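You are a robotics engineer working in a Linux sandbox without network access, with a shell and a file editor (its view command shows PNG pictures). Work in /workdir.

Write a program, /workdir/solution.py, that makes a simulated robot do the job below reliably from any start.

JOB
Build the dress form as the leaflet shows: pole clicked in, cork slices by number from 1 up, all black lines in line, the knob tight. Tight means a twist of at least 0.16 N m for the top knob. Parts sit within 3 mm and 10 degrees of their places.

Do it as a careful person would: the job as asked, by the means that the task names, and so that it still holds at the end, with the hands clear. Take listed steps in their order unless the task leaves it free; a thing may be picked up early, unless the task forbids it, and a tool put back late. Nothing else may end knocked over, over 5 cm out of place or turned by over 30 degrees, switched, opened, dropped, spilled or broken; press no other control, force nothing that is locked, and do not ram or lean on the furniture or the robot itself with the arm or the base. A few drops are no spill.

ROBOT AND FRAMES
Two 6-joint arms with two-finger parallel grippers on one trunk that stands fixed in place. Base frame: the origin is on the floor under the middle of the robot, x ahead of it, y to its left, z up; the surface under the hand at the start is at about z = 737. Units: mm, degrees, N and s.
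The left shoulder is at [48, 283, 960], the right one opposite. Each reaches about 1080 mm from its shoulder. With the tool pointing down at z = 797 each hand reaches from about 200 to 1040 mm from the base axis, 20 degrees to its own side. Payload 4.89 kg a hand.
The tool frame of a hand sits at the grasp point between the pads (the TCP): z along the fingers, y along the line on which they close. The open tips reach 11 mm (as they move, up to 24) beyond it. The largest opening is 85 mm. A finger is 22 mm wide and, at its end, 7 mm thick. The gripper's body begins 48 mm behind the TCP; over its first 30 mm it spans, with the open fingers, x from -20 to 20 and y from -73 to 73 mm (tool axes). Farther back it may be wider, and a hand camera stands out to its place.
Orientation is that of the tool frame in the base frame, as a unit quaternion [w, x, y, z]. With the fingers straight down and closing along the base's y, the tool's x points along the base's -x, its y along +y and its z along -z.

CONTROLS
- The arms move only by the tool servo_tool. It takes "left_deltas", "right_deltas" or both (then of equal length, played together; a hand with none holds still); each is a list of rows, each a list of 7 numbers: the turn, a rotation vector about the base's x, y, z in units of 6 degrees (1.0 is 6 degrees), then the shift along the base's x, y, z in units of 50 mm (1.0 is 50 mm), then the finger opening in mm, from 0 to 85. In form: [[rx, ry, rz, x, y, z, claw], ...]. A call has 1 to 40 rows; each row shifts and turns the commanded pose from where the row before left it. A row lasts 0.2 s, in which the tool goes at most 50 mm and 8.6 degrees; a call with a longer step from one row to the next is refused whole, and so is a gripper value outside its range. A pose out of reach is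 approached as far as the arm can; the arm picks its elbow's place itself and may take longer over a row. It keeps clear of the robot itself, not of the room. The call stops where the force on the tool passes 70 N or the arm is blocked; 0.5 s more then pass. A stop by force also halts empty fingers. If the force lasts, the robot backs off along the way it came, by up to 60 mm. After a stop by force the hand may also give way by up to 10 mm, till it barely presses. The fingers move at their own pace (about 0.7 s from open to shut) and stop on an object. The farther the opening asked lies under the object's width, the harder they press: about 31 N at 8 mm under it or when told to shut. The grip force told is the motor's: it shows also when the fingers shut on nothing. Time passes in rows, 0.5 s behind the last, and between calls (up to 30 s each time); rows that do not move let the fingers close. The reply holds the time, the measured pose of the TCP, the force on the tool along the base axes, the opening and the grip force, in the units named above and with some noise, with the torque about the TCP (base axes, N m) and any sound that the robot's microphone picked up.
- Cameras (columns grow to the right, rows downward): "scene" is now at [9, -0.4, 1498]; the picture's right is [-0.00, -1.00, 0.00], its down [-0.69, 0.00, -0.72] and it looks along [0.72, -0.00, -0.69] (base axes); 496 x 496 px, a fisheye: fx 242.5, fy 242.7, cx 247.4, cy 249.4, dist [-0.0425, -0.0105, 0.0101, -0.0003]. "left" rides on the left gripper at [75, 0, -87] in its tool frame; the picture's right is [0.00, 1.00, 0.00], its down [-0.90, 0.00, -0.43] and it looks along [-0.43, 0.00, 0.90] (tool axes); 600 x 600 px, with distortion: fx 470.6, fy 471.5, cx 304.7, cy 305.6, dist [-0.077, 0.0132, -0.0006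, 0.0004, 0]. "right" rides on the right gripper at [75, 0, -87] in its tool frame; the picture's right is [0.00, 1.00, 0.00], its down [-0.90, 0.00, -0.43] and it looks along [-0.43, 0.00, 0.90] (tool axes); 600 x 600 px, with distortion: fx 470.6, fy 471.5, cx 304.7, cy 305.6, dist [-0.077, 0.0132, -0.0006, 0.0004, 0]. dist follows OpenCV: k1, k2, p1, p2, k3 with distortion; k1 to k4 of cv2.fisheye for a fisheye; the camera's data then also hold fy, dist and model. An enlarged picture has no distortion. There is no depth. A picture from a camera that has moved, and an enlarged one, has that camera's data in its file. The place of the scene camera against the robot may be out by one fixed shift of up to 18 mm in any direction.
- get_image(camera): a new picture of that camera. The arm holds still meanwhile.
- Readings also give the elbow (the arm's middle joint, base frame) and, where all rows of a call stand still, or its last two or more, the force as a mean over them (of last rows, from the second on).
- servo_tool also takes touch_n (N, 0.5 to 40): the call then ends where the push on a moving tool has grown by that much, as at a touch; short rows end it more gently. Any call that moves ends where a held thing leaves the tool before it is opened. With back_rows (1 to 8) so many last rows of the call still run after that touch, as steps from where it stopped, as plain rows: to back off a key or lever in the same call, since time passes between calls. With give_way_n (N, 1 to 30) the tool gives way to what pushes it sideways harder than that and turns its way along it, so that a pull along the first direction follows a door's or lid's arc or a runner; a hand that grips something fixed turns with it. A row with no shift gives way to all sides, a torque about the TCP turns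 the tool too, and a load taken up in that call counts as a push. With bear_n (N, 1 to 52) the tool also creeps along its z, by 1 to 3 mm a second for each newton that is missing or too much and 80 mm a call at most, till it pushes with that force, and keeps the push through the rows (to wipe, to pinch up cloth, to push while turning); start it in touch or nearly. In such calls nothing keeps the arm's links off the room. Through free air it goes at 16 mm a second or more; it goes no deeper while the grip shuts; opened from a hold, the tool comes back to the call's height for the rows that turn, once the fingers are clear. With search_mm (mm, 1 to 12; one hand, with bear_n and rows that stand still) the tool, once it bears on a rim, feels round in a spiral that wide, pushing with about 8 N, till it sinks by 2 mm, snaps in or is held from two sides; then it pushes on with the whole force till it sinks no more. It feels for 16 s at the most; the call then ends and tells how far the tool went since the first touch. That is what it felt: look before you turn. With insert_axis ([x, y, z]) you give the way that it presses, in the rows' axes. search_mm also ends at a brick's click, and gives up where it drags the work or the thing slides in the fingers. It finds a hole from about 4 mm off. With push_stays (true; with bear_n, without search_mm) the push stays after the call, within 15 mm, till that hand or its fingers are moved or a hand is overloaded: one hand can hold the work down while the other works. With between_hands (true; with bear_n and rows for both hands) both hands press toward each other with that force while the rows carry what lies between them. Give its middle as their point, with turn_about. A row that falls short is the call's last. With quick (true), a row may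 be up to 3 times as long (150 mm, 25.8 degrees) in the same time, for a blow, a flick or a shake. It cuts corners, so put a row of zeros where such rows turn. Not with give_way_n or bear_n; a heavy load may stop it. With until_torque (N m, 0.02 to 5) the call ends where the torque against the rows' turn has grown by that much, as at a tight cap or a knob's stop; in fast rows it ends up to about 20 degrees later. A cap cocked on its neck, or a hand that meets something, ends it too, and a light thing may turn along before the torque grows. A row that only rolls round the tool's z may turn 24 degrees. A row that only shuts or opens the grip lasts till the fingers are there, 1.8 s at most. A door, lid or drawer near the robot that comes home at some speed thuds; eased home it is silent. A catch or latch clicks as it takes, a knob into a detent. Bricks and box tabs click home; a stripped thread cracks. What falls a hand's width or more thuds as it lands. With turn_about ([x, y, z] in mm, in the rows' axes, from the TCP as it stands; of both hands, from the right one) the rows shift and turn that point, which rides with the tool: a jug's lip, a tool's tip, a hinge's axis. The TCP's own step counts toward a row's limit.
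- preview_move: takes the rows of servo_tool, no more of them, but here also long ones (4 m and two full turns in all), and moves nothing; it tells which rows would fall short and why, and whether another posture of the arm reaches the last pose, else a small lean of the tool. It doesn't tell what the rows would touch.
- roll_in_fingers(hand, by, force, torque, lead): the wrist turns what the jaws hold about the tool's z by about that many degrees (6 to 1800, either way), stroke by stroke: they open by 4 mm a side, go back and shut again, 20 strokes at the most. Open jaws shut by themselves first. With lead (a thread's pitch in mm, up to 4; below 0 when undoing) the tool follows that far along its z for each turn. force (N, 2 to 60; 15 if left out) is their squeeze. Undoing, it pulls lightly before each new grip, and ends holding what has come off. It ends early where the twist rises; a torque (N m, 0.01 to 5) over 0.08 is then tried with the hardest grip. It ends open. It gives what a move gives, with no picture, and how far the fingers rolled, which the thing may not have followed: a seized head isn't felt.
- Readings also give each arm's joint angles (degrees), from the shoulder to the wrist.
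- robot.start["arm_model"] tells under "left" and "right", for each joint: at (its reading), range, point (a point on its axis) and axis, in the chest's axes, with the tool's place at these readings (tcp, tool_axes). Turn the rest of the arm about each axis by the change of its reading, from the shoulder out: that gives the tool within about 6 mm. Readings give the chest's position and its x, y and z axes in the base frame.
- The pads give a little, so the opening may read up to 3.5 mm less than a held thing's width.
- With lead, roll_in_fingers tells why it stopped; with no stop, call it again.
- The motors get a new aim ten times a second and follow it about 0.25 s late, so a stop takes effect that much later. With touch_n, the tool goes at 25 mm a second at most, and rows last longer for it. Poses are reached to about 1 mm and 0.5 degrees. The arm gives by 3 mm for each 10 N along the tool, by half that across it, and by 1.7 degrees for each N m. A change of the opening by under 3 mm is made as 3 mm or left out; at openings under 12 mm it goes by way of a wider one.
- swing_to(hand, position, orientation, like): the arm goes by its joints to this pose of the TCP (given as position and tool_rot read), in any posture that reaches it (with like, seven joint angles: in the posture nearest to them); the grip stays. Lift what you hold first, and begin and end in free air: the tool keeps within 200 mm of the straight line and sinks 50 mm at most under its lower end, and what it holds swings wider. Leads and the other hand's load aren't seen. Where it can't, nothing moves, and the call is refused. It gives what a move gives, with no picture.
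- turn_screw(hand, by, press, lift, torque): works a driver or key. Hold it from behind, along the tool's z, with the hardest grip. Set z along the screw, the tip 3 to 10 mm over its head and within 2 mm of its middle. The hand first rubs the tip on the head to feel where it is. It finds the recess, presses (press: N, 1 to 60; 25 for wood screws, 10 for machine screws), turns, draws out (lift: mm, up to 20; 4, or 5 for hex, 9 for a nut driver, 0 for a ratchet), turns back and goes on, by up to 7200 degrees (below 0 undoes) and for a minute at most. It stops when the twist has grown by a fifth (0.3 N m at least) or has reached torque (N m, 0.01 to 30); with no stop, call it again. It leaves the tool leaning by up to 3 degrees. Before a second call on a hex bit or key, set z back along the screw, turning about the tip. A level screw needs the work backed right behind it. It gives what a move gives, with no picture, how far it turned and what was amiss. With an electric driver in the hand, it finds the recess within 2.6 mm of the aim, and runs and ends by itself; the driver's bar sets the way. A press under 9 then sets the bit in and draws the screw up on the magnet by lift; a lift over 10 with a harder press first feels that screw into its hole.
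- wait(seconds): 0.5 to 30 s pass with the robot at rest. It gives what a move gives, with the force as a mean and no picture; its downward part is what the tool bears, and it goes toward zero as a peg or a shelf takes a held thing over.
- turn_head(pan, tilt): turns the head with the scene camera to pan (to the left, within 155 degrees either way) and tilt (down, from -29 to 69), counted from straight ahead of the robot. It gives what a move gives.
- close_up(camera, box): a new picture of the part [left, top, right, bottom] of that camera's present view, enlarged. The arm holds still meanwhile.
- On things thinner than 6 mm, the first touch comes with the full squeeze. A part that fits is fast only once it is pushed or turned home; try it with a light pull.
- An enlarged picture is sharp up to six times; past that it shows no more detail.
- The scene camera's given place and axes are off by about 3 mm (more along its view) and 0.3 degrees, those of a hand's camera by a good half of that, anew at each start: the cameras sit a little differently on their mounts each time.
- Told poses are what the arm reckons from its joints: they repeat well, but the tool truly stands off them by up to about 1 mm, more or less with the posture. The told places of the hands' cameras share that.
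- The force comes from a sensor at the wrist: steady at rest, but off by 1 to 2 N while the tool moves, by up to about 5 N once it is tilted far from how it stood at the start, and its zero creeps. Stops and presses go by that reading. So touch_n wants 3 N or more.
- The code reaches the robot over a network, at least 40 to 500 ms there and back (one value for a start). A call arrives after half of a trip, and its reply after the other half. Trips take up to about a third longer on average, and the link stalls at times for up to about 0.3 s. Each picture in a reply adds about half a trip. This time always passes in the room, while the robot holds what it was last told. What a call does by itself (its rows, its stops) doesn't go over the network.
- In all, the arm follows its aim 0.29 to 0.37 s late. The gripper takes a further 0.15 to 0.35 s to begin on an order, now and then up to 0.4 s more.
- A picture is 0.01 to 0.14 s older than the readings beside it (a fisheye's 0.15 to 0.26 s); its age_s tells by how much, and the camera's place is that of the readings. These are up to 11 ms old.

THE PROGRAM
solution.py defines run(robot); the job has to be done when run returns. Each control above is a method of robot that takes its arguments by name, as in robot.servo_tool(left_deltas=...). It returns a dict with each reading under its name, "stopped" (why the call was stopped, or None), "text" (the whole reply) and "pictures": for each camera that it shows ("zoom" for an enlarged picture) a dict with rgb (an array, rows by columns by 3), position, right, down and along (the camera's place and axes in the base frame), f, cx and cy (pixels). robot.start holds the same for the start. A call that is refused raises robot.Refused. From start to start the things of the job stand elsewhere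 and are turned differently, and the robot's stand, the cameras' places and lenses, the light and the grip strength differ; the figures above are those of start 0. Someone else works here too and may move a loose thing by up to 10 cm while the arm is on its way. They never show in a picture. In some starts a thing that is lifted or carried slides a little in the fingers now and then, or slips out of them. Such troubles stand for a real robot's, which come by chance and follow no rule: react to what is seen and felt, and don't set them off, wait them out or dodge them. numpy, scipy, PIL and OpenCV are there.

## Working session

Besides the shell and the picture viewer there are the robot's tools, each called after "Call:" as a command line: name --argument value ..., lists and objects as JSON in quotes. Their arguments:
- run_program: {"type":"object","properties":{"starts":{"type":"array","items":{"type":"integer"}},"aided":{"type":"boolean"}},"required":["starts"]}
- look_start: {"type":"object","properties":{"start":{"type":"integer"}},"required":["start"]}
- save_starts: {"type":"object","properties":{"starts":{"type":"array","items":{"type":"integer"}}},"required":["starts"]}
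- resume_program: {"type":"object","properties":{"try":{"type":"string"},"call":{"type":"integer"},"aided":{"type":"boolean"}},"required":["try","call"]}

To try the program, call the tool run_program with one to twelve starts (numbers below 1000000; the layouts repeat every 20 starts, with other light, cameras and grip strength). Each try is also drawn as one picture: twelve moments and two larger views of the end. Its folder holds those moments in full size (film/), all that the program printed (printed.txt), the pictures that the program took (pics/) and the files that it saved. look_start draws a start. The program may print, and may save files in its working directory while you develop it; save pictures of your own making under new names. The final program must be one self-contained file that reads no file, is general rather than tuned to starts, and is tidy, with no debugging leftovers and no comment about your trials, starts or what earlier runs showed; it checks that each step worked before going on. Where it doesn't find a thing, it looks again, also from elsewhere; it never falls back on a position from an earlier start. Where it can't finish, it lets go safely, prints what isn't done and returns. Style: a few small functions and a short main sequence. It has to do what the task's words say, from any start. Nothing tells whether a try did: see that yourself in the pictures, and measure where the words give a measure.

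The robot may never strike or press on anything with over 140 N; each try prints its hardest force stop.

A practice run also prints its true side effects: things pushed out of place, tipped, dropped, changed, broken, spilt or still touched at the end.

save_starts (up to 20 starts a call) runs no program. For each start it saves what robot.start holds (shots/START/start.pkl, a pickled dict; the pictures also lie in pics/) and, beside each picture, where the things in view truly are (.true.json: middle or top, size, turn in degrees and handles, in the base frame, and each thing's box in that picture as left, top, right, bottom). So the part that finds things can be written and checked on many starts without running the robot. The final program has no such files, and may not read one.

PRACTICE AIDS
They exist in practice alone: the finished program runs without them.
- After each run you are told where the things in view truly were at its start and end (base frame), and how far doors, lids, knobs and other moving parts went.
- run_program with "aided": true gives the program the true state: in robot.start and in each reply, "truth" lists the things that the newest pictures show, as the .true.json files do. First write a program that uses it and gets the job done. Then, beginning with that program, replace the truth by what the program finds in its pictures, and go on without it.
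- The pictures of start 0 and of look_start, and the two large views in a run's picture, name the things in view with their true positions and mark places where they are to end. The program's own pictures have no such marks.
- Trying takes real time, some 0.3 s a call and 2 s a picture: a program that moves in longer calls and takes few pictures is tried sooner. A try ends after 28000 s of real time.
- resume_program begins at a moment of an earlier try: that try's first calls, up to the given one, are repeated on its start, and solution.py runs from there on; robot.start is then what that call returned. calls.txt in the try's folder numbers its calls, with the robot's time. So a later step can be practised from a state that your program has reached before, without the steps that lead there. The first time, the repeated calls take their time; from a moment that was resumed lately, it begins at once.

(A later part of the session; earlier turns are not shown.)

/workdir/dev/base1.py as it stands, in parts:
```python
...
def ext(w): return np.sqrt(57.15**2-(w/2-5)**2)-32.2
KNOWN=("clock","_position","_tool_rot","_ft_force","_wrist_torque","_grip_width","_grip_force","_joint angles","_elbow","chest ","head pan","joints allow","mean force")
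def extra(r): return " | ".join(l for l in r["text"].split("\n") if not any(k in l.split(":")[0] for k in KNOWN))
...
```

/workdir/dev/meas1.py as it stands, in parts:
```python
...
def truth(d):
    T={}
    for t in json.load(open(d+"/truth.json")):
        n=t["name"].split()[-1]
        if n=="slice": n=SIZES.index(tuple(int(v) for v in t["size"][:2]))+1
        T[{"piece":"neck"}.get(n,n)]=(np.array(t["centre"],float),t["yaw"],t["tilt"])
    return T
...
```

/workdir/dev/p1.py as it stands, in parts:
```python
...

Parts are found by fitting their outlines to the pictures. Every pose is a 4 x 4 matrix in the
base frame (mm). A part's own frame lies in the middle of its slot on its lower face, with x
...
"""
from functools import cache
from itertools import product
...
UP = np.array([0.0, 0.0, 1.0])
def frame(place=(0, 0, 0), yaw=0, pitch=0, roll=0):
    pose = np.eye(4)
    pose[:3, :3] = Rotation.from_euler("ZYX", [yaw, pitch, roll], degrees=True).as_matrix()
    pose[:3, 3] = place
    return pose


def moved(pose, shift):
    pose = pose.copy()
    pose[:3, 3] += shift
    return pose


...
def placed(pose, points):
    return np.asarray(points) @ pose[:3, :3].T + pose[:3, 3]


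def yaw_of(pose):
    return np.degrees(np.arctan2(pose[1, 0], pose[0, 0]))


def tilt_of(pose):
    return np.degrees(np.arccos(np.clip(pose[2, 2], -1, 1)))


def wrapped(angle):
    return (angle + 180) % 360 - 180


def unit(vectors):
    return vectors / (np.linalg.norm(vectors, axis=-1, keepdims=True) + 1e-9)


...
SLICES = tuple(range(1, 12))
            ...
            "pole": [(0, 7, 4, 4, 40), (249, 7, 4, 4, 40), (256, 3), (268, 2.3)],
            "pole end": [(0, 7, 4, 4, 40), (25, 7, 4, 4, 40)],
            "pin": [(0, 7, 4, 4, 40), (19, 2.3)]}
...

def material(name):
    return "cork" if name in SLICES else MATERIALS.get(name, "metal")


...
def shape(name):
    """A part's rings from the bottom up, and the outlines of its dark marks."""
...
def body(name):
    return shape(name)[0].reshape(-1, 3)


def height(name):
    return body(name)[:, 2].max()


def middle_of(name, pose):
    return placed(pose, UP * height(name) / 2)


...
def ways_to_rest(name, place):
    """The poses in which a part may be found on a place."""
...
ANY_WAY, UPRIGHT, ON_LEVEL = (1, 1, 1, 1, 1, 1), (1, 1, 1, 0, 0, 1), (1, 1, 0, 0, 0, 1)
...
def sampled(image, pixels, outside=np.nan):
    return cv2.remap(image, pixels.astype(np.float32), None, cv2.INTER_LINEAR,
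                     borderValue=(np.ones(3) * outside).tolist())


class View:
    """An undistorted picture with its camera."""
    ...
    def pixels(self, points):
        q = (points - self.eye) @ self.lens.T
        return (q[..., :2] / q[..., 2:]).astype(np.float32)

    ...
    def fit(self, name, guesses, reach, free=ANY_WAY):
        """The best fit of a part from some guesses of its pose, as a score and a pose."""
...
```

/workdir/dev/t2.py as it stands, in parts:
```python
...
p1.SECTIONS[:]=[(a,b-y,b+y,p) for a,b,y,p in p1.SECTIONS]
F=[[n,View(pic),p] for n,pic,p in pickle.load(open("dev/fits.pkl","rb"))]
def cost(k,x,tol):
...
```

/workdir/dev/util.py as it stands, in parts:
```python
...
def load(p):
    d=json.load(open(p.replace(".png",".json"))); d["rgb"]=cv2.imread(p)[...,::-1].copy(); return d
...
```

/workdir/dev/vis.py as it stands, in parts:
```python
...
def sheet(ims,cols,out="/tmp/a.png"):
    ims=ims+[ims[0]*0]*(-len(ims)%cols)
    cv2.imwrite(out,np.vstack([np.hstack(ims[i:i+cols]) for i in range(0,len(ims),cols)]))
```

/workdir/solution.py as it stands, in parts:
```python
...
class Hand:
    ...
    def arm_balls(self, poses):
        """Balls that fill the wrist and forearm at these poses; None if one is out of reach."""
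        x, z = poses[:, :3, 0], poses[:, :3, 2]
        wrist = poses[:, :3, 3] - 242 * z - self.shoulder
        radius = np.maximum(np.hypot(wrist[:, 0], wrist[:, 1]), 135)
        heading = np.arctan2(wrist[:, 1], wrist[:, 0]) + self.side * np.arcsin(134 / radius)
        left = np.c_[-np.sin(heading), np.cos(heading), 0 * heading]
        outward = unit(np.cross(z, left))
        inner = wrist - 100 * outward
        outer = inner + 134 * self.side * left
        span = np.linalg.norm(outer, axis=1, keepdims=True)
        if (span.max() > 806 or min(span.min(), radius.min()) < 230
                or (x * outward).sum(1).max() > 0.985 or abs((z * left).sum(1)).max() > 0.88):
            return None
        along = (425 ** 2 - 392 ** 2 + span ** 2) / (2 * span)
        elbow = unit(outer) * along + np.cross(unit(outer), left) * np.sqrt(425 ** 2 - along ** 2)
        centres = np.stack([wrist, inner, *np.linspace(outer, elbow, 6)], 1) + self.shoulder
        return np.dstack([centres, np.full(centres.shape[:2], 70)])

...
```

```bash
cd /workdir && grep -n "touch_n" -B8 -A12 runs/008_start0/solution.py | cut -c1-200 | tail -32; grep -h "down\|lower" runs/008_start0/{log,printed}.txt 2>/dev/null | sed -n '1,6p' | cut -c1-330; grep -h "snap" -B2 -A1 runs/006_start0/{log,printed}.txt 2>/dev/null| cut -c1-260 | head -8;  grep -h "left the tool" runs/00*/{log,printed}.txt 2>/dev/null| cut -c1-400 | head -2
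```

```text
93-            a=min(((yaw+k)%360 for k in (0,180)),key=lambda a:abs(a+turn/2-180))
94-            g=P(c+Z*(ext(w)-H/2+3),a); h.move(up(g,150),w+18); h.move(g); h.move(claw=w-10,still=1)
95-            h.move(up(g,45)); q=g.copy(); q[:3]+=spot-c; q[3]+=turn
96:            h.move(up(q,45)); h.move(up(q,12)); h.move(up(q,-1),step=4,touch_n=3); h.move(claw=w+14); h.move(up(q,100))
97-            c,yaw,tl=tr(zoom(robot,h.name,1),n)[n]
98-        low=8 if H>30 else 2.5
99-        g=slanted(c-Z*H/2,yaw+off,w,low)
100-        h.move(up(g,100),w+20)
101-        h.move(up(g,15)); h.move(g,step=8); h.move(claw=0,still=1); tr(zoom(robot,h.name,1.6,(300,410)),n)
102-        top=slanted(np.array([f[0]+OFF[n],f[1],z0+286]),az,w,low)
103-        h.move(up(g,60)); h.move(up(top,20)-[*rz(az).apply([85,0,0]),0,0,0])
104-        if h.w<5: print("LOST"); h.move(park[h],60); continue
105-        T2=tr(zoom(robot,h.name,1),n,"pole")
106-        pole=T2.get("pole",T["pole"])[0]+[OFF[n],0,0]
107-        h.move(up(top,20))
108-        T2=tr(h.move(up(top,4)),n,"pole")
109-        top[:2]=h.p[:2]+(pole-T2[n][0])[:2]
110-        h.move(up(top,4),still=3); F0=np.array(h.r[h.name+"_mean force"]); zoom(robot,h.name,1.6,(300,410))
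111-        goal=top[2]+level-z0-286
112-        for k in range(8):
113-            q=h.pose.copy(); q[2]=goal-3
114:            tr(h.move(q,step=6,touch_n=6),n,"pole","foot")
115-            print("   short by",h.p[2]-goal)
116-            if h.p[2]-goal<3: break
117-            h.move(still=3); dF=np.array(h.r[h.name+"_mean force"])-F0; print("   dF",dF)
118-            q=h.pose.copy(); q[:2]+=0.7*dF[:2]/np.linalg.norm(dF[:2]); q[2]+=1.5; h.move(q)
119-        h.move(claw=w+16); tr(h.move(up(h.pose,30)-[*rz(az).apply([110,0,0]),0,0,0]),n,"pole","foot")
120-        level+=H
121-        h.move(park[h])
122-        break
123-    r=robot.close_up(camera="scene",box=[210,180,300,270]); tr(r,"foot","pole","collar",*range(1,12),"neck")
124-    R.move(claw=60)
r push t 27.8 p [748.7 -29.7 859.6] err [-0.9 -0.1 -0.3] [-0.1 -0.6 -0.1] F [-0.4  1.  17. ] T [-0.18, -0.22, -0.24] w 14.1 30.7  real 0.0
     pole:[752. -29. 890.] -82.0 tilt1 foot:[753. -29. 757.] -82.0 tilt0
r push t 29.3 p [749.3 -30.2 858.5] err [-0.3 -0.6 -1.4] [ 0.  -0.5 -0.1] F [ 1.7 -0.1 18.5] T [-0.11, -0.15, -0.22] w 14.1 31.5 heard: snap real 0.0
     pole:[753. -29. 889.] -82.0 tilt0 foot:[753. -29. 757.] -83.0 tilt0
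l  t 494.3 p [615.4 201.8 819. ] err [ 0.4  1.8 -0.3] [-0.4 -0.1 -0. ] F [0.6 0.6 0.3] T [-0.07, 0.09, 0.0] w 16.3 0.0 stopped in row 7 (left hand): the held thing left the tool; the commanded pose is now the measured one real 2.1
```

```bash
cd /workdir && cat > dev/p2.py <<'E'


# ---------------------------------------------------------------- the arms

CAMERA = np.array([75.0, 0.0, -87.0])  # a hand's camera in its tool frame


class Trouble(Exception):
    """A step did not work."""


def tool(place, bearing=180, tilt=0):
    """A tool pose: fingers down, camera towards the bearing; tilt swings the fingers that way."""
    return frame(place, bearing, -tilt, 180)


def backed(pose, distance):
    return pose @ frame((0, 0, -distance))


def tip_reach(opening):
    return np.sqrt(57.15 ** 2 - (opening / 2 - 5) ** 2) - 32.2


def gripper_balls(opening):
    """Balls (x, y, z, radius) that fill the gripper and its camera, in the tool frame."""
    w, tip = opening / 2, tip_reach(opening)
    half = [(x, w + 3.5, tip - back, 3.5) for x in (-8.5, 0, 8.5) for back in (3, 11, 19)]
    half += [(x, w + r, tip - back, r) for x in (-4, 4) for back, r in ((27, 8), (42, 12), (58, 15))]
    half += [(0, w / 2 + 33, -66, 20), (0, 15, -68, 21), (0, 40, -92, 24), (-36, 12, -100, 22),
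             (80, 6, -100, 17)]
    middle = [(55, 0, -112, 16), (0, 0, -125, 44), (0, 0, -165, 48), (0, 0, -200, 50)]
    return np.vstack([half, np.multiply(half, (1, -1, 1, 1)), middle])


def line(start, end, long_way=False, gap=11.5):
    """Closely spaced poses from start to end; the bearing turns the short or the long way round."""
    a, b = (np.r_[p[:3, 3], Rotation.from_matrix(p[:3, :3]).as_euler("ZYX", degrees=True)]
            for p in (start, end))
    change = np.r_[(b - a)[:3], wrapped((b - a)[3:])]
    change[3] -= 360 * long_way * np.sign(change[3].round(3))
    count = int(max(np.linalg.norm(change[:3]) / gap, abs(change[3:]).sum() / 2.05)) + 1
    steps = a + np.linspace(0, 1, count + 1)[1:, None] * change
    poses = np.tile(np.eye(4), (count, 1, 1))
    poses[:, :3, :3] = Rotation.from_euler("ZYX", steps[:, 3:], degrees=True).as_matrix()
    poses[:, :3, 3] = steps[:, :3]
    return poses


def strides(poses):
    """Every fourth pose of a line, ending on its last."""
    return list(poses[(len(poses) - 1) % 4::4])


class Hand:
    def __init__(self, robot, name):
        self.robot, self.name, self.reading = robot, name, robot.start
        self.side = 1 if name == "left" else -1
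        self.shoulder = np.array([60, 420 * self.side, 960])
        self.home = tool((400, 300 * self.side, 1300))
        self.camera_error = np.zeros(3)
        self.claw = 85
        self.load = self.held = None  # the name of the part in the fingers, its pose in the tool

    def read(self, key):
        return np.array(self.reading[f"{self.name}_{key}"])

    @property
    def pose(self):
        pose = frame(self.read("position"))
        pose[:3, :3] = Rotation.from_quat(self.read("tool_rot"), scalar_first=True).as_matrix()
        return pose

    def holding_at(self, pose):
        """The tool pose that brings the load to a pose."""
        return pose @ np.linalg.inv(self.held)

    def arm_balls(self, poses):
        """Balls that fill the wrist and forearm at these poses; None if one is out of reach."""
        x, z = poses[:, :3, 0], poses[:, :3, 2]
        wrist = poses[:, :3, 3] - 242 * z - self.shoulder
        radius = np.maximum(np.hypot(wrist[:, 0], wrist[:, 1]), 135)
        heading = np.arctan2(wrist[:, 1], wrist[:, 0]) + self.side * np.arcsin(134 / radius)
        left = np.c_[-np.sin(heading), np.cos(heading), 0 * heading]
        outward = unit(np.cross(z, left))
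        inner = wrist - 100 * outward
        outer = inner + 134 * self.side * left
        span = np.linalg.norm(outer, axis=1, keepdims=True).clip(200, 816)
        along = (425 ** 2 - 392 ** 2 + span ** 2) / (2 * span)
        elbow = unit(outer) * along + np.cross(unit(outer), left) * np.sqrt(425 ** 2 - along ** 2)
        centres = np.stack([wrist, inner, *np.linspace(outer, elbow, 6)], 1) + self.shoulder
        roll, swing = np.degrees(np.arccos(np.clip([(x * outward).sum(1), abs(z * left).sum(1)], -1, 1)))
        spare = np.min([810 - span[:, 0], span[:, 0] - 230, radius - 230, roll - 7, swing - 26], 0)
        return np.dstack([centres, np.full(centres.shape[:2], 70)]), spare

    def play(self, poses, **options):
        """Moves through the poses, one to a row. Gives the reason if it was stopped."""
        rows = [[*Rotation.from_matrix(b[:3, :3] @ a[:3, :3].T).as_rotvec(degrees=True) / 6,
                 *(b - a)[:3, 3] / 50, self.claw] for a, b in zip([self.pose, *poses], poses)]
        for i in range(0, len(rows), 40):
            deltas = {f"{self.name}_deltas": np.array(rows[i:i + 40]).round(5).tolist()}
            self.reading = self.robot.servo_tool(**deltas, **options)
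            stopped = self.reading["stopped"]
            if self.load and (self.read("grip_width") < 4 or "left the tool" in str(stopped)):
                self.load = None
                raise Trouble("it slipped out of the fingers")
            if stopped:
                return stopped
        return None

    def glide(self, *goals):
        """Moves straight from goal to goal through free air."""
        self.follow([line(a, b) for a, b in zip([self.pose, *goals], goals)])

    def follow(self, legs):
        stopped = self.play(sum(map(strides, legs), []) + [legs[-1][-1]])
        if stopped:
            raise Trouble(f"the {self.name} hand was stopped: {stopped}")

    def feel(self, goal, newtons):
        """Moves slowly towards the goal until it touches. Gives the distance that is left."""
        self.play(list(line(self.pose, goal, gap=6.5)), touch_n=newtons)
        return np.linalg.norm((goal - self.pose)[:3, 3])

    def force(self):
        self.play([self.pose] * 2)
        return self.read("mean force")

    def open_to(self, width):
        self.load, self.claw = None, min(float(width), 85)
        self.play([self.pose])

    def let_go(self):
        self.open_to(self.read("grip_width") + 14)
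        self.glide(backed(self.pose, 70))

    def lower(self, level):
        """Lowers the load to a level, yielding to sideways pushes. Gives the distance left."""
        rest = self.force()
        for _ in range(8):
            self.feel(moved(self.pose, UP * (level - 6 - (self.pose @ self.held)[2, 3])), 6)
            left = (self.pose @ self.held)[2, 3] - level
            if left < 3:
                break
            sideways = (self.force() - rest) * (1, 1, 0)
            if np.linalg.norm(sideways) < 1.5:
                break
            self.play([moved(self.pose, 0.7 * unit(sideways) + 2 * UP)])
        return left

    def look(self, point, radius):
        """An enlarged picture of what lies within a radius of a point."""
        lens = self.robot.start["pictures"][self.name]
        x, y, z = placed(np.linalg.inv(self.pose), point) - CAMERA
        scale, size = lens["f"] / (0.903 * z - 0.43 * x), len(lens["rgb"])
        half = min(radius * scale, size / 2)
        middle = lens["cx"] + scale * y, lens["cy"] - scale * (0.903 * x + 0.43 * z)
        middle = np.clip(middle, half, size - half)
        box = [int(v) for v in (*(middle - half), *(middle + half))]
        picture = self.robot.close_up(camera=self.name, box=box)["pictures"]["zoom"]
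        return View(picture, self.pose[:3, :3] @ self.camera_error)

    def sight(self, name, guess, reach, free, least):
        """Looks for a part near a guess of its pose; the fit has to score at least so much."""
        view = self.look(middle_of(name, guess), abs(body(name)[:, :2]).max() + reach + 12)
        score, pose = view.fit(name, [guess], reach, free)
        if score < least:
            raise Trouble(f"{label(name)} is not where it was expected")
        return pose

    def check_load(self, free=ANY_WAY):
        """Sees how the load really sits in the fingers."""
        self.held = np.linalg.inv(self.pose) @ self.sight(self.load, self.pose @ self.held, 12, free, 0.4)
E
sed -i 's/abs(z \* left).sum(1)\]/abs((z * left).sum(1))]/; s/"""Balls that fill the wrist and forearm at these poses; None if one is out of reach."""/"""Balls that fill wrist and forearm at these poses, and the mm or degrees to their limits."""/' dev/p2.py
python3 - <<'E'
s=open("/workdir/dev/p1.py").read()
s=s.replace('''def material(name):''','''def label(name):
    return f"slice {name}" if name in SLICES else f"the {name}"


def material(name):''')
open("/workdir/dev/p1.py","w").write(s)
E
cat > dev/p3.py <<'E'


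# ---------------------------------------------------------------- the bench and what lies on it

CELL = 2
CHART = np.dstack(np.mgrid[250:1350:CELL, -950:950:CELL])  # x and y of the cells of a top view
BOARD = 10  # thickness of the felt boards
SURE = {"block": 0.5, "foot": 0.6, "collar": 0.65, "neck": 0.58, "knob": 0.6, **dict.fromkeys(SLICES, 0.77)}


def cells(points):
    index = ((np.asarray(points)[..., :2] - CHART[0, 0]) / CELL).round().astype(int)
    return tuple(np.moveaxis(index.clip(0, np.subtract(CHART.shape[:2], 1)), -1, 0))


def grown(mask, mm):
    """A mask widened by so much, or narrowed for less than 0."""
    change = cv2.dilate if mm > 0 else cv2.erode
    return change(np.uint8(mask), np.ones((2 * abs(mm) // CELL + 1,) * 2, np.uint8)) > 0


def painted(hulls):
    mask = np.zeros(CHART.shape[:2], np.uint8)
    for corners in hulls:
        cv2.fillConvexPoly(mask, cv2.convexHull(np.int32(corners)), 1)
    return mask > 0


def largest(mask, count):
    outlines, _ = cv2.findContours(np.uint8(grown(grown(mask, -4), 4)), cv2.RETR_EXTERNAL,
                                   cv2.CHAIN_APPROX_SIMPLE)
    return sorted(outlines, key=cv2.contourArea)[-count:]


def colour_areas(rgb):
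    """Sorts a top view by colour, measured against the green mat."""
    light = np.log(rgb + 4)
    light -= np.median(light[light[..., 1] - light[..., 0] > 0.25], 0)
    bright = light[..., 1]
    red, blue = light[..., 0] - bright, light[..., 2] - bright
    table = painted(largest(red < 0.25, 1))
    grey, warm = table & (red > 0.3) & (red < 0.55), table & (red > 0.55)
    felt = largest(grey & (blue > 0.1) & (bright < 0.42), 2)
    cork = warm & (blue < -0.12) & (bright > -0.4)
    return {"table": table, "mat": red < 0.25, "cork": cork, "dark": warm & ~cork & (bright < 0.2),
            "white": grey & (bright > 0.45),
            "boards": grown(painted([cv2.boxPoints(cv2.minAreaRect(c)) for c in felt]), 8)}


def room_points(areas, table):
    """Points on the things that stand round the work, and on the wall along the table's right."""
    other = areas["table"] & ~areas["mat"] & ~grown(areas["boards"], 6)
    count, labels = cv2.connectedComponents(np.uint8(grown(grown(other, -72), 90) & other))
    points = []
    for thing in (labels == i for i in range(1, count)):
        if areas["cork"][thing].mean() > 0.4:
            heights = thing * 72.0  # folded cloth
        else:
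            heights = thing * np.minimum(3.2 * CELL * thing.cumsum(0), 280)  # the leaflet leans back
        xy, heights = CHART[::4, ::4][thing[::4, ::4]], heights[::4, ::4][thing[::4, ::4]]
        points += [np.c_[xy, table + heights * share] for share in (0.5, 0.95, 1)]
    rows = np.flatnonzero(areas["table"].any(1))[120:-120]
    edge = np.polyfit(CHART[rows, 0, 0], CHART[0, areas["table"][rows].argmax(1), 1], 1)
    x, z = np.mgrid[0:1300:25, table:1600:25].reshape(2, -1)
    return np.vstack([*points, np.c_[x, np.polyval(edge, x), z]])


@cache
def skin(name):
    """Points all over a part's surface."""
    rings = shape(name)[0]
    rings = [rings[0] * UP, *rings, rings[-1] * UP]
    points = np.vstack([np.linspace(a, b, int(abs(a - b).max() / 4) + 2).reshape(-1, 3)
                        for a, b in zip(rings, rings[1:])])
    return points[np.unique((points / 4).round(), axis=0, return_index=True)[1]]


class Bench:
    """Keeps track of the parts, and moves the hands among them."""

    def __init__(self, robot):
        self.robot, self.hands = robot, [Hand(robot, "left"), Hand(robot, "right")]
        self.table = 737.0  # roughly, until it is measured
        self.scene_error = np.zeros(3)
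        self.parts, self.built, self.pins = {}, [], {}
        self.areas = {"boards": np.zeros(CHART.shape[:2], bool)}
        self.room, self.tree, self.tree_of = np.zeros((0, 3)), None, None

    def ground(self, points):
        return self.table + BOARD * self.areas["boards"][cells(points)]

    def nearest_hands(self, place):
        return sorted(self.hands, key=lambda hand: -hand.side * place[1])

    def obstacles(self, without=None):
        others = {name: pose for name, pose in self.parts.items() if name != without}
        state = [id(self.room)] + [(name, pose.tobytes()) for name, pose in others.items()]
        if state != self.tree_of:
            skins = [placed(pose, skin(name)) for name, pose in others.items()]
            self.tree, self.tree_of = cKDTree(np.vstack([self.room, *skins])), state
        return self.tree

    def clear(self, hand, poses, balls, margin, without=None):
        """Whether the hand reaches all poses, and keeps that margin from everything."""
        poses, margin = np.asarray(poses), np.reshape(margin, (-1, 1))
        arm, spare = hand.arm_balls(poses)
        if np.any(spare[:, None] < np.minimum(margin, 4)):
            return False
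        centres = np.hstack([arm[..., :3], balls[:, :3] @ poses[:, :3, :3].mT + poses[:, None, :3, 3]])
        radii = np.r_[arm[0, :, 3], balls[:, 3]]
        if np.any(centres[..., 2] - radii - self.ground(centres) < margin / 2):
            return False
        gaps, _ = self.obstacles(without).query(centres, distance_upper_bound=90)
        return bool(np.all(gaps - radii >= margin))

    def detours(self, hand, goal):
        """Lists of poses by way of which the goal may be reached, the shortest first."""
        start, routes = hand.pose, [[]]
        top = max(start[2, 3], goal[2, 3])
        for level, pull in product((top, top + 60, self.table + 150, self.table + 350), (0, 100, 220)):
            a, b = (moved(p, pull * unit((hand.home - p)[:3, 3] * (1, 1, 0)) + UP * (level - p[2, 3]))
                    for p in (start, goal))
            routes += [[a], [b], [a, b], [moved(start, 60 * UP), a, b, moved(goal, 40 * UP)]]
        routes = [np.array([start, *route, goal]) for route in routes]
        return sorted(routes, key=lambda r: np.linalg.norm(np.diff(r[:, :3, 3], axis=0), axis=1).sum())

    def go(self, hand, goal):
        """Takes the hand to a goal by a free way, with the other hand out of it."""
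        for other in self.hands:
            if other is not hand and goal is not hand.home:
                self.park(other)
        balls = np.vstack([gripper_balls(hand.read("grip_width")), gripper_balls(hand.claw)])
        if hand.load:
            points = placed(hand.held, skin(hand.load)[::7])
            balls = np.vstack([balls, np.c_[points, np.zeros(len(points))]])
        for route, long_way in product(self.detours(hand, goal), (False, True)):
            legs = [line(a, b, long_way) for a, b in zip(route, route[1:])]
            poses = np.vstack(legs)
            from_ends = np.linalg.norm(poses[:, None, :3, 3] - route[[0, -1], :3, 3], axis=2).min(1)
            turning = np.minimum(np.arange(len(poses)), np.arange(len(poses))[::-1])
            if self.clear(hand, poses, balls, np.minimum(0.25 * from_ends + turning - 5, 18)):
                return hand.follow(legs)
        raise Trouble(f"no free way for the {hand.name} hand")

    def park(self, hand):
        if not np.allclose(hand.pose[:3, 3], hand.home[:3, 3], atol=10):
            self.go(hand, hand.home)

    def hidden_by(self, names):
        """The cells that these parts cover in the scene camera's view."""
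        rays = [placed(self.parts[name], body(name)) - self.eye for name in names]
        spots = [self.eye + r * (self.table + BOARD - self.eye[2]) / r[:, 2:] for r in rays]
        return painted([np.transpose(cells(points)[::-1]) for points in spots])

    def survey(self):
        """Charts the bench with the scene camera, and forgets the parts that have gone."""
        for hand in self.hands:
            self.park(hand)
        size = len(self.robot.start["pictures"]["scene"]["rgb"])
        boxes = [[int(size * v) for v in (x, 0.37, x + 0.28, 0.65)] for x in (0.13, 0.36, 0.59)]
        views = [View(self.robot.close_up(camera="scene", box=box)["pictures"]["zoom"], self.scene_error)
                 for box in boxes]
        plane = np.dstack([CHART, np.full(CHART.shape[:2], self.table + BOARD)])
        self.eye = views[0].eye
        self.areas = colour_areas(np.max([sampled(v.rgb, v.pixels(plane), 0) for v in views], 0))
        if not self.built:
            self.room = room_points(self.areas, self.table)
        for name in set(self.parts) - {"foot", "block", "pole", *self.built}:
            if self.areas[material(name)][self.hidden_by([name])].mean() < 0.12:
                del self.parts[name]
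        return views

    def leads(self, name):
        """Places to look for a part: unexplained patches of its colour, then all over the table."""
        tried = np.zeros(CHART.shape[:2], bool)
        size = int(np.ptp(body(name)[:, 1]) * 0.7 / CELL)
        for _ in range(16):
            patches = self.areas[material(name)] & ~grown(self.hidden_by(self.parts), 4)
            cluttered = np.zeros(tried.shape, bool)
            cluttered[cells(self.room)] = True
            weight = cv2.blur(np.float32(patches & ~grown(cluttered, 8) & ~tried), (size, size))
            _, best, _, (j, i) = cv2.minMaxLoc(cv2.blur(weight, (size, size)))
            if best < 0.12:
                break
            tried |= np.linalg.norm(CHART - CHART[i, j], axis=2) < 20
            yield CHART[i, j], 30
        places = CHART[30::60, ::60][grown(self.areas["table"], 30)[30::60, ::60]]
        middle = self.parts.get("foot", frame((700, 0, 0)))[:2, 3]
        yield from ((place, 70) for place in sorted(places, key=lambda p: np.linalg.norm(p - middle)))

    def glance(self, place, radius):
        """A picture of a place from above the height of the pole; None if no hand gets there."""
        for short, hand in product(range(0, 240, 40), self.nearest_hands(place)):
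            spot = place[:2] - (25, 0) + short * unit(hand.home[:2, 3] - place[:2])
            pose = tool((*spot, self.table + 335))
            if self.clear(hand, [pose], gripper_balls(85), 10) and not hand.load:
                hand.claw = 85
                self.go(hand, pose)
                return hand.look(place, radius)
        return None

    def settled(self, name, pose):
        """Sets a part that stands level or lies on its side exactly on the ground."""
        sunk = self.ground(middle_of(name, pose)) - placed(pose, body(name))[:, 2].min()
        if abs(sunk) > 8 or 4 < tilt_of(pose) < 80:
            return pose
        if tilt_of(pose) > 80:
            return moved(pose, UP * sunk)
        return frame((*placed(pose, UP * height(name))[:2], self.ground(pose[:3, 3])), yaw_of(pose))

    def search(self, name):
        """Looks at one lead after another until the part is found; notes others on the way."""
        for spot, reach in self.leads(name):
            place = np.r_[spot, self.ground(spot)]
            view = self.glance(place, reach + (75 if name == "foot" else 55))
            if view is None:
                continue
            kin = [n for n in SURE if n not in self.parts and material(n) == material(name)]
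            fits = [(*view.fit(n, ways_to_rest(n, place), reach, ANY_WAY if n in SLICES else UPRIGHT), n)
                    for n in kin]
            score, pose, seen = max(fits, key=score_of)
            if score > SURE[seen] and all(np.linalg.norm((pose - p)[:3, 3]) > 14 for p in self.parts.values()):
                self.parts[seen] = pose if seen == "foot" else self.settled(seen, pose)
            if name in self.parts:
                return
        raise Trouble(f"{label(name)} is nowhere to be seen")

    def find(self, name):
        if name not in self.parts:
            self.survey()
            self.search(name)
        return self.parts[name]

    def calibrate(self, hand):
        """Finds the offset of a hand's camera from two opposite views of a slice.

        Gives the height at which this camera sees the boards."""
        level = [n for n in SLICES if np.isclose(self.parts[n][2, 3], self.table + BOARD)]
        level.sort(key=lambda n: np.linalg.norm(self.parts[n][:2, 3] - (650, 200 * hand.side)))
        for name, bearing in product(level, (90, 130)):
            poses = [tool(placed(self.parts[name], 90 * UP), bearing + half) for half in (0, 180)]
            if not self.clear(hand, poses, gripper_balls(85), 15):
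                continue
            with suppress(Trouble):
                tops = []
                for pose in poses:
                    self.go(hand, pose)
                    tops.append(placed(hand.sight(name, self.parts[name], 15, UPRIGHT, SURE[name]), 16 * UP))
                hand.camera_error[:2] = ((tops[1] - tops[0]) @ poses[0][:3, :3])[:2] / 2
                return np.mean(tops, 0)[2] - 16
        return self.table + BOARD

    def take_stock(self):
        """Finds every part and the table's height, and brings the cameras into agreement."""
        self.robot.turn_head(pan=0, tilt=45)
        foot = self.find("foot")
        self.table = foot[2, 3]
        _, seen = max((view.fit("foot", [foot], 30, UPRIGHT) for view in self.survey()), key=score_of)
        self.scene_error = (foot - seen)[:3, 3]
        self.survey()
        for name in (*SLICES, "block", "knob", "collar", "neck"):
            if name not in self.parts:
                self.search(name)
        self.parts["pole"] = self.parts["block"]
        levels = [self.calibrate(hand) for hand in self.hands]
        for hand, level in zip(self.hands, levels):
            hand.camera_error[2] = level - np.mean(levels)
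        rise = np.mean(levels) - BOARD - self.table
        self.table += rise
        self.parts = {name: moved(pose, UP * rise) for name, pose in self.parts.items()}
E
cat > dev/p4.py <<'E'


# ---------------------------------------------------------------- taking and setting down

SLANT = 54  # at this tilt the hand passes down beside the pole, and its camera sees the slot
PIN_TOP = 286  # above the table, like the heights of the seats, which are in the leaflet's order
SEATS = {"pole": 18, "collar": 40, **{n: 76 + 15.9 * (n - 1) for n in SLICES}, "neck": 251, "knob": 275}
Grip = namedtuple("Grip", "hand pose width opening")


def grip_on(hand, name, pose, bearing, tilt, lift, slack):
    """A grip across a part, with the pads' lowest corners lift above its lower face."""
    across = frame(yaw=bearing)[:3, 1]
    near, far = np.percentile(body(name) @ across, (0, 100))
    corner = 11 * (abs(np.sin(np.radians(tilt))) + np.cos(np.radians(tilt)))
    pads = pose @ tool(across * (near + far) / 2 + UP * (lift + corner), bearing, tilt)
    if tilt_of(pose) > 45:
        lowest = pads[2, 3] - 11 * abs(pads[2, [0, 2]]).sum()
        pads = moved(pads, UP * max(0, placed(pose, body(name))[:, 2].min() + 3 - lowest))
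    return Grip(hand, backed(pads, tip_reach(far - near) - 11), far - near, far - near + slack)


def can_grip(bench, name, grip, margin=3):
    """Whether the hand can come to the grip, shut and lift."""
    coming = [backed(grip.pose, way) for way in (0, 10, 20, 35, 70)]
    lifting = [moved(grip.pose, UP * way) for way in (0, 45)]
    return (bench.clear(grip.hand, lifting, gripper_balls(grip.width), margin, name)
            and bench.clear(grip.hand, coming, gripper_balls(grip.opening), margin, name))


def seat_for(bench, hand, name, held, width, margin=3):
    """The part's pose on the form, turned so that the hand can bring it there; else None."""
    foot = bench.parts["foot"]
    turns = (0,) if name in SLICES else range(0, 360, 45) if name == "knob" else (0, 180)
    seats = [frame((*foot[:2, 3], bench.table + SEATS[name]), yaw_of(foot) + turn) for turn in turns]
    travel = {"pole": 45, "knob": 50}.get(name, PIN_TOP + 16 - SEATS[name])
    for seat in sorted(seats, key=lambda seat: (seat @ np.linalg.inv(held))[0, 0]):
        end = seat @ np.linalg.inv(held)
        way = [moved(end, UP * rise) for rise in np.linspace(8, travel, 5)]
        if hand.side * end[1, 2] < 0.4 and bench.clear(hand, way, gripper_balls(width), margin, name):
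            return seat
    return None


def grip_to_mount(bench, name, pose, margin=3):
    """A grip in which the part can go straight onto the form; None if there is none."""
    bearings, tilt, lifts, slacks = {
        "pole": ((90, 270), -45, (72,), (30,)),
        "knob": (np.array([180, 135, 225, 90, 270]) - yaw_of(pose), 0, (4,), (18, 9)),
        "collar": ((0, 180), SLANT, (9, 16), (18, 9))}.get(name, ((0, 180), SLANT, (4,), (18, 9)))
    if tilt_of(pose) > 28:
        return None
    for hand, slack, lift, bearing in product(bench.nearest_hands(pose[:3, 3]), slacks, lifts, bearings):
        grip = grip_on(hand, name, pose, bearing, tilt, lift, slack)
        held = np.linalg.inv(grip.pose) @ pose
        if seat_for(bench, hand, name, held, grip.width) is not None and can_grip(bench, name, grip, margin):
            return grip
    return None


def grip_to_shift(bench, name, pose):
    """A grip in which the part can be set down upright elsewhere; None if there is none."""
    if tilt_of(pose) < 45:
        bearings = (0, 180) if name in SLICES else range(0, 360, 20)
        poses, tilts, lifts = [pose], (0, 25, -25), (4, 8)
    else:
        poses = [pose] + [pose @ frame(UP * height(name), 0, 180)] * (name != "knob")
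        bearings, tilts, lifts = (0, 180), (45, -45, 55, -55, 35, -35), (4,)
    for slack, lift, tilt, hand in product((18, 9), lifts, tilts, bench.nearest_hands(pose[:3, 3])):
        grips = [grip_on(hand, name, p, bearing, tilt, lift, slack) for p in poses for bearing in bearings]
        for grip in sorted(grips, key=lambda grip: grip.pose[0, 0]):
            if can_grip(bench, name, grip):
                return grip
    return None


def take(bench, name, grip):
    """Looks again from close by, grips and lifts. Gives False if the part lies otherwise now."""
    hand, hand.claw = grip.hand, min(grip.opening, 85)
    bench.go(hand, backed(grip.pose, 70))
    mark, before = "block" if name == "pole" else name, bench.parts.pop(name)
    seen = hand.sight(mark, before, 25, ANY_WAY if name in SLICES else UPRIGHT, SURE[mark] - 0.06)
    bench.parts[name] = pose = bench.settled(mark, seen)
    grip = grip._replace(pose=pose @ np.linalg.inv(before) @ grip.pose)
    if len(line(hand.pose, backed(grip.pose, 70), gap=2)) > 6 or not can_grip(bench, name, grip, 0.5):
        return False
    hand.glide(backed(grip.pose, 45))
    short = hand.feel(grip.pose, 7)
    if short < 4:
        hand.open_to(0)
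    del bench.parts[name]
    if short >= 4 or not -6 < hand.read("grip_width") - grip.width < 3:
        hand.open_to(grip.opening)
        hand.glide(backed(hand.pose, 70))
        raise Trouble(f"the fingers missed {label(name)}")
    hand.load, hand.held = name, np.linalg.inv(hand.pose) @ seen
    hand.glide(moved(hand.pose, 45 * UP))
    return True


def free_spots(bench, name, near):
    """Level places with room for the part, the nearest first."""
    radius = int(body(name)[:, 0].max())
    boards, table = bench.areas["boards"], grown(bench.areas["table"], -60)
    level = grown(boards, -min(radius + 12, 40)) | grown(table & ~boards, -radius - 12)
    spots = CHART[::12, ::12][level[::12, ::12]]
    spots = np.c_[spots, bench.ground(spots)]
    gaps, _ = bench.obstacles().query(spots + 8 * UP)
    return sorted(spots[gaps > radius + 14], key=lambda spot: np.linalg.norm(spot - near))


def set_down(bench, hand):
    """Stands the load on a free spot, if it can on one from which it can go onto the form."""
    name, width = hand.load, float(hand.read("grip_width"))
    spots = free_spots(bench, name, hand.pose[:3, 3])
    for choosy, spot, yaw in product((True, False), spots, (-90, -130, -50)):
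        pose = frame(spot, yaw)
        grip = Grip(hand, hand.holding_at(moved(pose, 3 * UP)), width, width + 14)
        if can_grip(bench, name, grip, 6) and not (choosy and grip_to_mount(bench, name, pose, 6) is None):
            break
    else:
        raise Trouble(f"no room to set {label(name)} down")
    bench.go(hand, hand.holding_at(moved(pose, 40 * UP)))
    if hand.feel(hand.holding_at(moved(pose, -4 * UP)), 4) > 14:
        hand.glide(moved(hand.pose, 40 * UP))
        bench.survey()
        raise Trouble("something lay in the way")
    hand.play([moved(hand.pose, 0.5 * UP)])
    hand.let_go()
    bench.parts[name] = pose


def shift(bench, name):
    """Sets a part down handier than it lies; if it is hemmed in, its nearest neighbour."""
    loose = set(bench.parts) - {"foot", "block", "pole", *bench.built}
    for other in sorted(loose, key=lambda n: np.linalg.norm((bench.parts[n] - bench.parts[name])[:3, 3]))[:3]:
        grip = grip_to_shift(bench, other, bench.parts[other])
        if grip:
            if take(bench, other, grip):
                set_down(bench, grip.hand)
            return
    raise Trouble(f"no hand can get at {label(name)}")


def fetch(bench, name):
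    """Gives the hand that holds the part ready for the form."""
    for _ in range(7):
        if name == "pole":
            bench.parts.setdefault(name, bench.find("block"))
        grip = grip_to_mount(bench, name, bench.find(name))
        if grip is None:
            shift(bench, name)
            continue
        if name not in ("pole", "knob"):
            held = np.linalg.inv(grip.pose) @ bench.parts[name]
            pin_for(bench, grip.hand, seat_for(bench, grip.hand, name, held, grip.width) @ np.linalg.inv(held))
        if take(bench, name, grip):
            return grip.hand
    raise Trouble(f"{label(name)} could not be gripped")


# ---------------------------------------------------------------- building the form

def pin_for(bench, hand, pose):
    """Where the pin is as this hand sees it when turned like the pose; measured on first need."""
    foot = bench.parts["foot"]
    half = 180 * (abs(wrapped(yaw_of(pose) - yaw_of(foot))) > 90)
    if (hand, half) not in bench.pins:
        guess = frame((*foot[:2, 3], bench.table + PIN_TOP - height("pin")), yaw_of(foot))
        hand.claw = 85
        bench.go(hand, tool(guess[:3, 3] + 175 * UP, yaw_of(foot) + half, SLANT) @ frame(-CAMERA))
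        bench.pins[hand, half] = hand.sight("pin", guess, 8, ON_LEVEL, 0.45)[:2, 3]
    return bench.pins[hand, half]


def seat_of_load(bench, hand):
    seat = seat_for(bench, hand, hand.load, hand.held, hand.read("grip_width"), 0)
    if seat is None:
        raise Trouble("it has slid too far in the fingers")
    return seat


def feed_pole(bench, hand, socket, pose):
    """Lowers the pole into the slot of the foot or of the block. Gives that part's pose."""
    depth = 22 if socket == "foot" else 30
    bench.go(hand, hand.holding_at(moved(pose, UP * (height(socket) + 16))))
    for _ in range(5):
        pose = hand.sight(socket, pose, 12, UPRIGHT, 0.25)
        mouth = moved(pose, UP * height(socket))
        end = hand.sight("pole end", hand.pose @ hand.held, 8, (1, 1, 0, 0, 0, 0), 0.3)
        hand.held = np.linalg.inv(hand.pose) @ end
        hand.glide(hand.holding_at(moved(mouth, 5 * UP)))
        if hand.lower(mouth[2, 3] - depth + 2) < 8:
            return pose
        end = hand.pose @ hand.held
        hand.held = np.linalg.inv(hand.pose) @ moved(end, UP * (mouth - end)[2, 3])
        hand.glide(moved(hand.pose, 12 * UP))
    raise Trouble("the pole does not go into its slot")


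def seat_pole(bench, hand):
    seat = seat_of_load(bench, hand)
    foot = feed_pole(bench, hand, "foot", moved(seat, -UP * SEATS["pole"]))
    start, rest, clicked = hand.pose, hand.force(), False
    for pushes in range(1, 20):
        hand.play([moved(hand.pose, -2 * UP)])
        clicked = "snap" in hand.reading["text"] or "click" in hand.reading["text"]
        if clicked or hand.read("ft_force")[2] > 50:
            break
    hand.play([moved(hand.pose, UP * (2 * pushes - (start - hand.pose)[2, 3]))])
    hand.let_go()
    bench.parts["foot"] = frame((*foot[:2, 3], bench.table), yaw_of(bench.parts["foot"]))
    bench.parts["pole"] = moved(bench.parts["foot"], UP * SEATS["pole"])
    if not clicked:
        raise Trouble("the pole did not click in")
    bench.built.append("pole")


def thread(bench, hand):
    """Carries the load down the pole onto the stack."""
    top = bench.table + PIN_TOP
    for attempt, across in enumerate((0, 0, 2, -2)):
        seat = seat_of_load(bench, hand)
        seat[:2, 3] = pin_for(bench, hand, hand.holding_at(seat))
        above = moved(seat, UP * (top + 16 - seat[2, 3]) + across * seat[:3, 1])
        if attempt:
            hand.glide(moved(hand.pose, UP * (above - hand.pose @ hand.held)[2, 3]))
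        bench.go(hand, hand.holding_at(above))
        hand.check_load()
        seat_of_load(bench, hand)
        hand.glide(hand.holding_at(moved(above, -6 * UP)))
        hand.glide(hand.holding_at(moved(above, -10 * UP)))
        if seat[2, 3] + hand.lower(seat[2, 3]) < top - 26:
            return hand.let_go()
    hand.glide(moved(hand.pose, 45 * UP))
    raise Trouble("it does not go onto the pole")


def screw_on(bench, hand):
    """Sets the knob on the pin and turns it tight."""
    seat = seat_of_load(bench, hand)
    bench.go(hand, hand.holding_at(moved(seat, 50 * UP)))
    hand.check_load(ON_LEVEL)
    neck = hand.sight("neck", bench.parts["neck"], 8, UPRIGHT, 0.35)
    seat[:3, 3] = neck[:3, 3] + UP * (SEATS["knob"] - SEATS["neck"])
    hand.glide(hand.holding_at(moved(seat, 20 * UP)))
    hand.glide(hand.holding_at(moved(seat, 16 * UP)))
    if hand.lower(seat[2, 3] + 6) > 3:
        hand.play([hand.pose] * 3, bear_n=6, search_mm=4)
    if (hand.pose @ hand.held - seat)[2, 3] > 9:
        hand.glide(moved(hand.pose, 30 * UP))
        raise Trouble("it does not go onto the pin")
    hand.load = None
    for _ in range(8):
        hand.reading = bench.robot.roll_in_fingers(hand=hand.name, by=1800, lead=1, torque=0.25)
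        if hand.reading["stopped"]:
            break
    tight = "torque asked" in str(hand.reading["stopped"])
    hand.open_to(50)
    hand.glide(moved(hand.pose, 45 * UP))
    if not tight:
        raise Trouble("it did not turn tight")


def check_seated(bench, hand, name):
    """Looks whether the part sits in its place on the form, and notes it if so."""
    foot = bench.parts["foot"]
    seat = frame((*foot[:2, 3], bench.table + SEATS[name]), yaw_of(foot))
    for bearing in sorted(yaw_of(foot) + np.array([0, 180, 90, 270]), key=lambda b: abs(wrapped(b - yaw_of(hand.pose)))):
        pose = backed(tool(placed(seat, UP * (height(name) + 12)), bearing, SLANT), 75)
        if bench.clear(hand, [pose], gripper_balls(85), 8):
            hand.claw = 85
            bench.go(hand, pose)
            seen = hand.sight(name, seat, 5, UPRIGHT, 0.35)
            if np.linalg.norm((seen - seat)[:3, 3]) < 8:
                bench.parts[name] = seat
                bench.built.append(name)
                return


def mount(bench, name):
    """Puts one part on the form, trying again after each mishap."""
    hand = None
    for _ in range(6):
        try:
            for holder in bench.hands:
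                if holder.load not in (None, "pole"):
                    set_down(bench, holder)
            if hand is None or not hand.load:
                hand = fetch(bench, name)
            {"pole": seat_pole, "knob": screw_on}.get(name, thread)(bench, hand)
        except Trouble as trouble:
            print(f"Trouble with {label(name)}: {trouble}.")
        if hand and not hand.load and name not in (*bench.parts, "pole"):
            with suppress(Trouble):
                check_seated(bench, hand, name)
        if name in bench.built:
            return
    raise Trouble(f"{label(name)} could not be mounted")


def withdraw(bench):
    for hand in bench.hands:
        with suppress(Trouble):
            if hand.load == "pole":
                feed_pole(bench, hand, "block", bench.parts["block"])
                hand.let_go()
            elif hand.load:
                set_down(bench, hand)
            bench.park(hand)


def run(robot):
    bench = Bench(robot)
    try:
        bench.take_stock()
        for name in SEATS:
            mount(bench, name)
    except (Trouble, robot.Refused) as trouble:
        missing = ", ".join(label(name) for name in SEATS if name not in bench.built)
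        print(f"Stopped because {trouble}. Not on the form: {missing}.")
    withdraw(bench)
E
sed -i 's/^from functools import cache/from collections import namedtuple\nfrom contextlib import suppress\nfrom functools import cache/' dev/p1.py
sed -i 's/^    hand, hand.claw = grip.hand, min(grip.opening, 85)/    hand = grip.hand\n    hand.claw = min(grip.opening, 85)/' dev/p4.py
cat > dev/dbg.py <<'E'


# ======== debug wrappers
import builtins, json, time, pickle, sys
np.set_printoptions(suppress=True,linewidth=200,legacy="1.25")
_SIZES=[(92,58),(90,58),(86,56),(76,50),(65,44),(68,46),(75,53),(79,57),(84,57),(93,52),(93,42)]
def things(r):
    T={}
    for t in r.get("truth",[]):
        n=t["name"].split()[-1]
        try:
            if n=="slice": n=_SIZES.index(tuple(int(v) for v in t["size"][:2]))+1
            T[{"piece":"neck"}.get(n,n)]=(np.array(t["centre"],float),t["yaw"],t["tilt"])
        except Exception: pass
    return T
_S={"T":{},"n":0,"clock":0,"t0":time.time()}
def log(*a):
    with open("log.txt","a") as f: builtins.print(f"{_S['n']:3d} {_S['clock']:5.0f} {time.time()-_S['t0']:5.0f}",*a,file=f)
def print(*a): log("PRINT",*a); builtins.print(*a)
_KNOWN=("clock","_position","_tool_rot","_ft_force","_wrist_torque","_grip_width","_grip_force","_joint angles","_elbow","chest ","head pan","joints allow","mean force")
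def _extra(r): return " | ".join(l for l in r["text"].split("\n") if not any(k in l.split(":")[0] for k in _KNOWN))[:260]
def _p(p): return f"{p[:3,3].round(1)} {Rotation.from_matrix(p[:3,:3]).as_euler('ZYX',degrees=True).round(1)}"
class _Robot:
    def __init__(s,r): s.r=r; s.start=r.start; s.Refused=r.Refused
    def __getattr__(s,k):
        def f(**kw):
            r=getattr(s.r,k)(**kw); _S["n"]+=1; _S["clock"]=r.get("clock",_S["clock"]); _S["T"]=things(r)
            h=kw.get("hand") or next((x[:-7] for x in kw if x.endswith("_deltas")),None)
            if h: log("   .",h[0],len(kw.get(h+"_deltas",[])),{a:b for a,b in kw.items() if "deltas" not in a} or "",r[h+"_position"],"F",r[h+"_ft_force"],"w",r[h+"_grip_width"],r[h+"_grip_force"],_extra(r))
            return r
        return f
_fit=View.fit
def _fit2(s,name,g,*a):
    sc,p=_fit(s,name,g,*a); who=sys._getframe(2).f_code.co_name
    if len(g)==1 or sc>0.5 and sc>SURE[name]-.08:
        e=""; t=_S["T"].get({"pin":"pole","pole end":"pole"}.get(name,name))
        if t: e=f"err {(placed(p,(body(name).min(0)+body(name).max(0))/2)-t[0]).round(1)} yaw {wrapped(yaw_of(p)-t[1]):.1f} tilt {tilt_of(p):.1f}/{t[2]}"
        log("  FIT",who,name,"%.2f"%sc,_p(p),"moved",(p-g[0])[:3,3].round(1),e)
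    with open("fits.pkl","ab") as f: pickle.dump((_S["n"],who,name,sc,p,s.eye,g[:1],a),f)
    return sc,p
View.fit=_fit2
def _wrap(name,owner=None):
    f=getattr(owner,name) if owner else globals()[name]
    def g(*a,**k):
        d=[_p(x) if isinstance(x,np.ndarray) and x.shape==(4,4) else x.name+":"+str(x.load) if isinstance(x,Hand) else f"{x.hand.name} {_p(x.pose)} w{x.width:.0f}/{x.opening:.0f}" if isinstance(x,Grip) else x for x in a if not isinstance(x,Bench)]
        log(name.upper(),*d)
        try: r=f(*a,**k)
        except Trouble as t: log("  !!",name,t); raise
        if name in("lower","calibrate"): log("  ->",name,round(r,1))
        if name=="take_stock": b=a[0]; log("  STOCK table",b.table,"scene",b.scene_error.round(1),[h.camera_error.round(1) for h in b.hands])
        return r
    if owner: setattr(owner,name,g)
    else: globals()[name]=g
for _n in "mount take set_down shift seat_pole thread screw_on".split(): _wrap(_n)
for _n in "survey search take_stock calibrate".split(): _wrap(_n,Bench)
_wrap("lower",Hand)
_run=run
def run(robot):
    r=_Robot(robot); _run(r); r.close_up(camera="scene",box=[180,160,320,300]); log("END")
E
cat > dev/mk.sh <<'E'
#!/bin/bash
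# mk.sh [extra python]  -> solution.py with debug wrappers
cd /workdir; cat dev/p1.py dev/p2.py dev/p3.py dev/p4.py > dev/full.py; cat dev/full.py dev/dbg.py > solution.py; echo "$1" >> solution.py; python3 -c "import solution"
E
chmod +x dev/mk.sh; dev/mk.sh; wc -l dev/full.py
cat > dev/t7.py <<'E'
import sys,time,glob; sys.path[:0]=["dev","."]
from full import *; from vis import *; from meas1 import truth; from util import load
np.set_printoptions(linewidth=220,suppress=True)
ims=[]
for d in sorted(glob.glob("runs/011_start*")):
    T=truth(d); pics=[load(p) for p in sorted(glob.glob(d+"/pics/*_zoom.png"))[:3]]; V=[View(p) for p in pics]
    tz=T["foot"][0][2]-20; foot=frame(T["foot"][0]-20*UP,T["foot"][1])
    sc,seen=max((v.fit("foot",[foot],30,UPRIGHT) for v in V),key=score_of); e=(foot-seen)[:3,3]; V=[View(p,e) for p in pics]
    G=np.dstack([CHART,np.full(CHART.shape[:2],tz+10)]); top=np.max([sampled(v.rgb,v.pixels(G),0) for v in V],0)
    A=colour_areas(top); R=room_points(A,tz); print(d[-2:],round(sc,2),e.round(1),len(R))
    im=(top*.6).astype(np.uint8)
    for k,c in (("cork",(255,200,0)),("dark",(255,0,0)),("white",(255,255,255))): im[A[k]]=c
    im[A["boards"]&~grown(A["boards"],-4)]=(0,255,255); m=np.zeros(im.shape[:2],bool); m[cells(R)]=1; m=grown(m,6); im[m&~grown(m,-6)]=(255,0,255)
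    ims.append(cv2.resize(im[::-1,::-1,::-1],(475,275),interpolation=cv2.INTER_AREA))
sheet(ims,3)
E
python3 dev/t7.py
```

```text
1070 dev/full.py
20 0.79 [  3.4  -0.1 -11.2] 16226
21 0.81 [  3.8   0.9 -17. ] 16274
22 0.81 [-1.6 -2.1 -9.6] 16322
23 0.77 [ -1.5  -3.9 -17.3] 15548
24 0.79 [ 12.8   2.1 -20.6] 15314
25 0.77 [  4.5   1.6 -16.6] 16007
26 0.82 [ 2.4 -0.  -9.3] 15794
27 0.78 [  9.    0.6 -14. ] 15473
28 0.78 [  1.8  -1.2 -13.1] 15884
29 0.78 [ -0.4  -4.3 -14.7] 16304
30 0.78 [  1.   -4.  -13.6] 16322
31 0.82 [  1.2   1.1 -13. ] 16361
```

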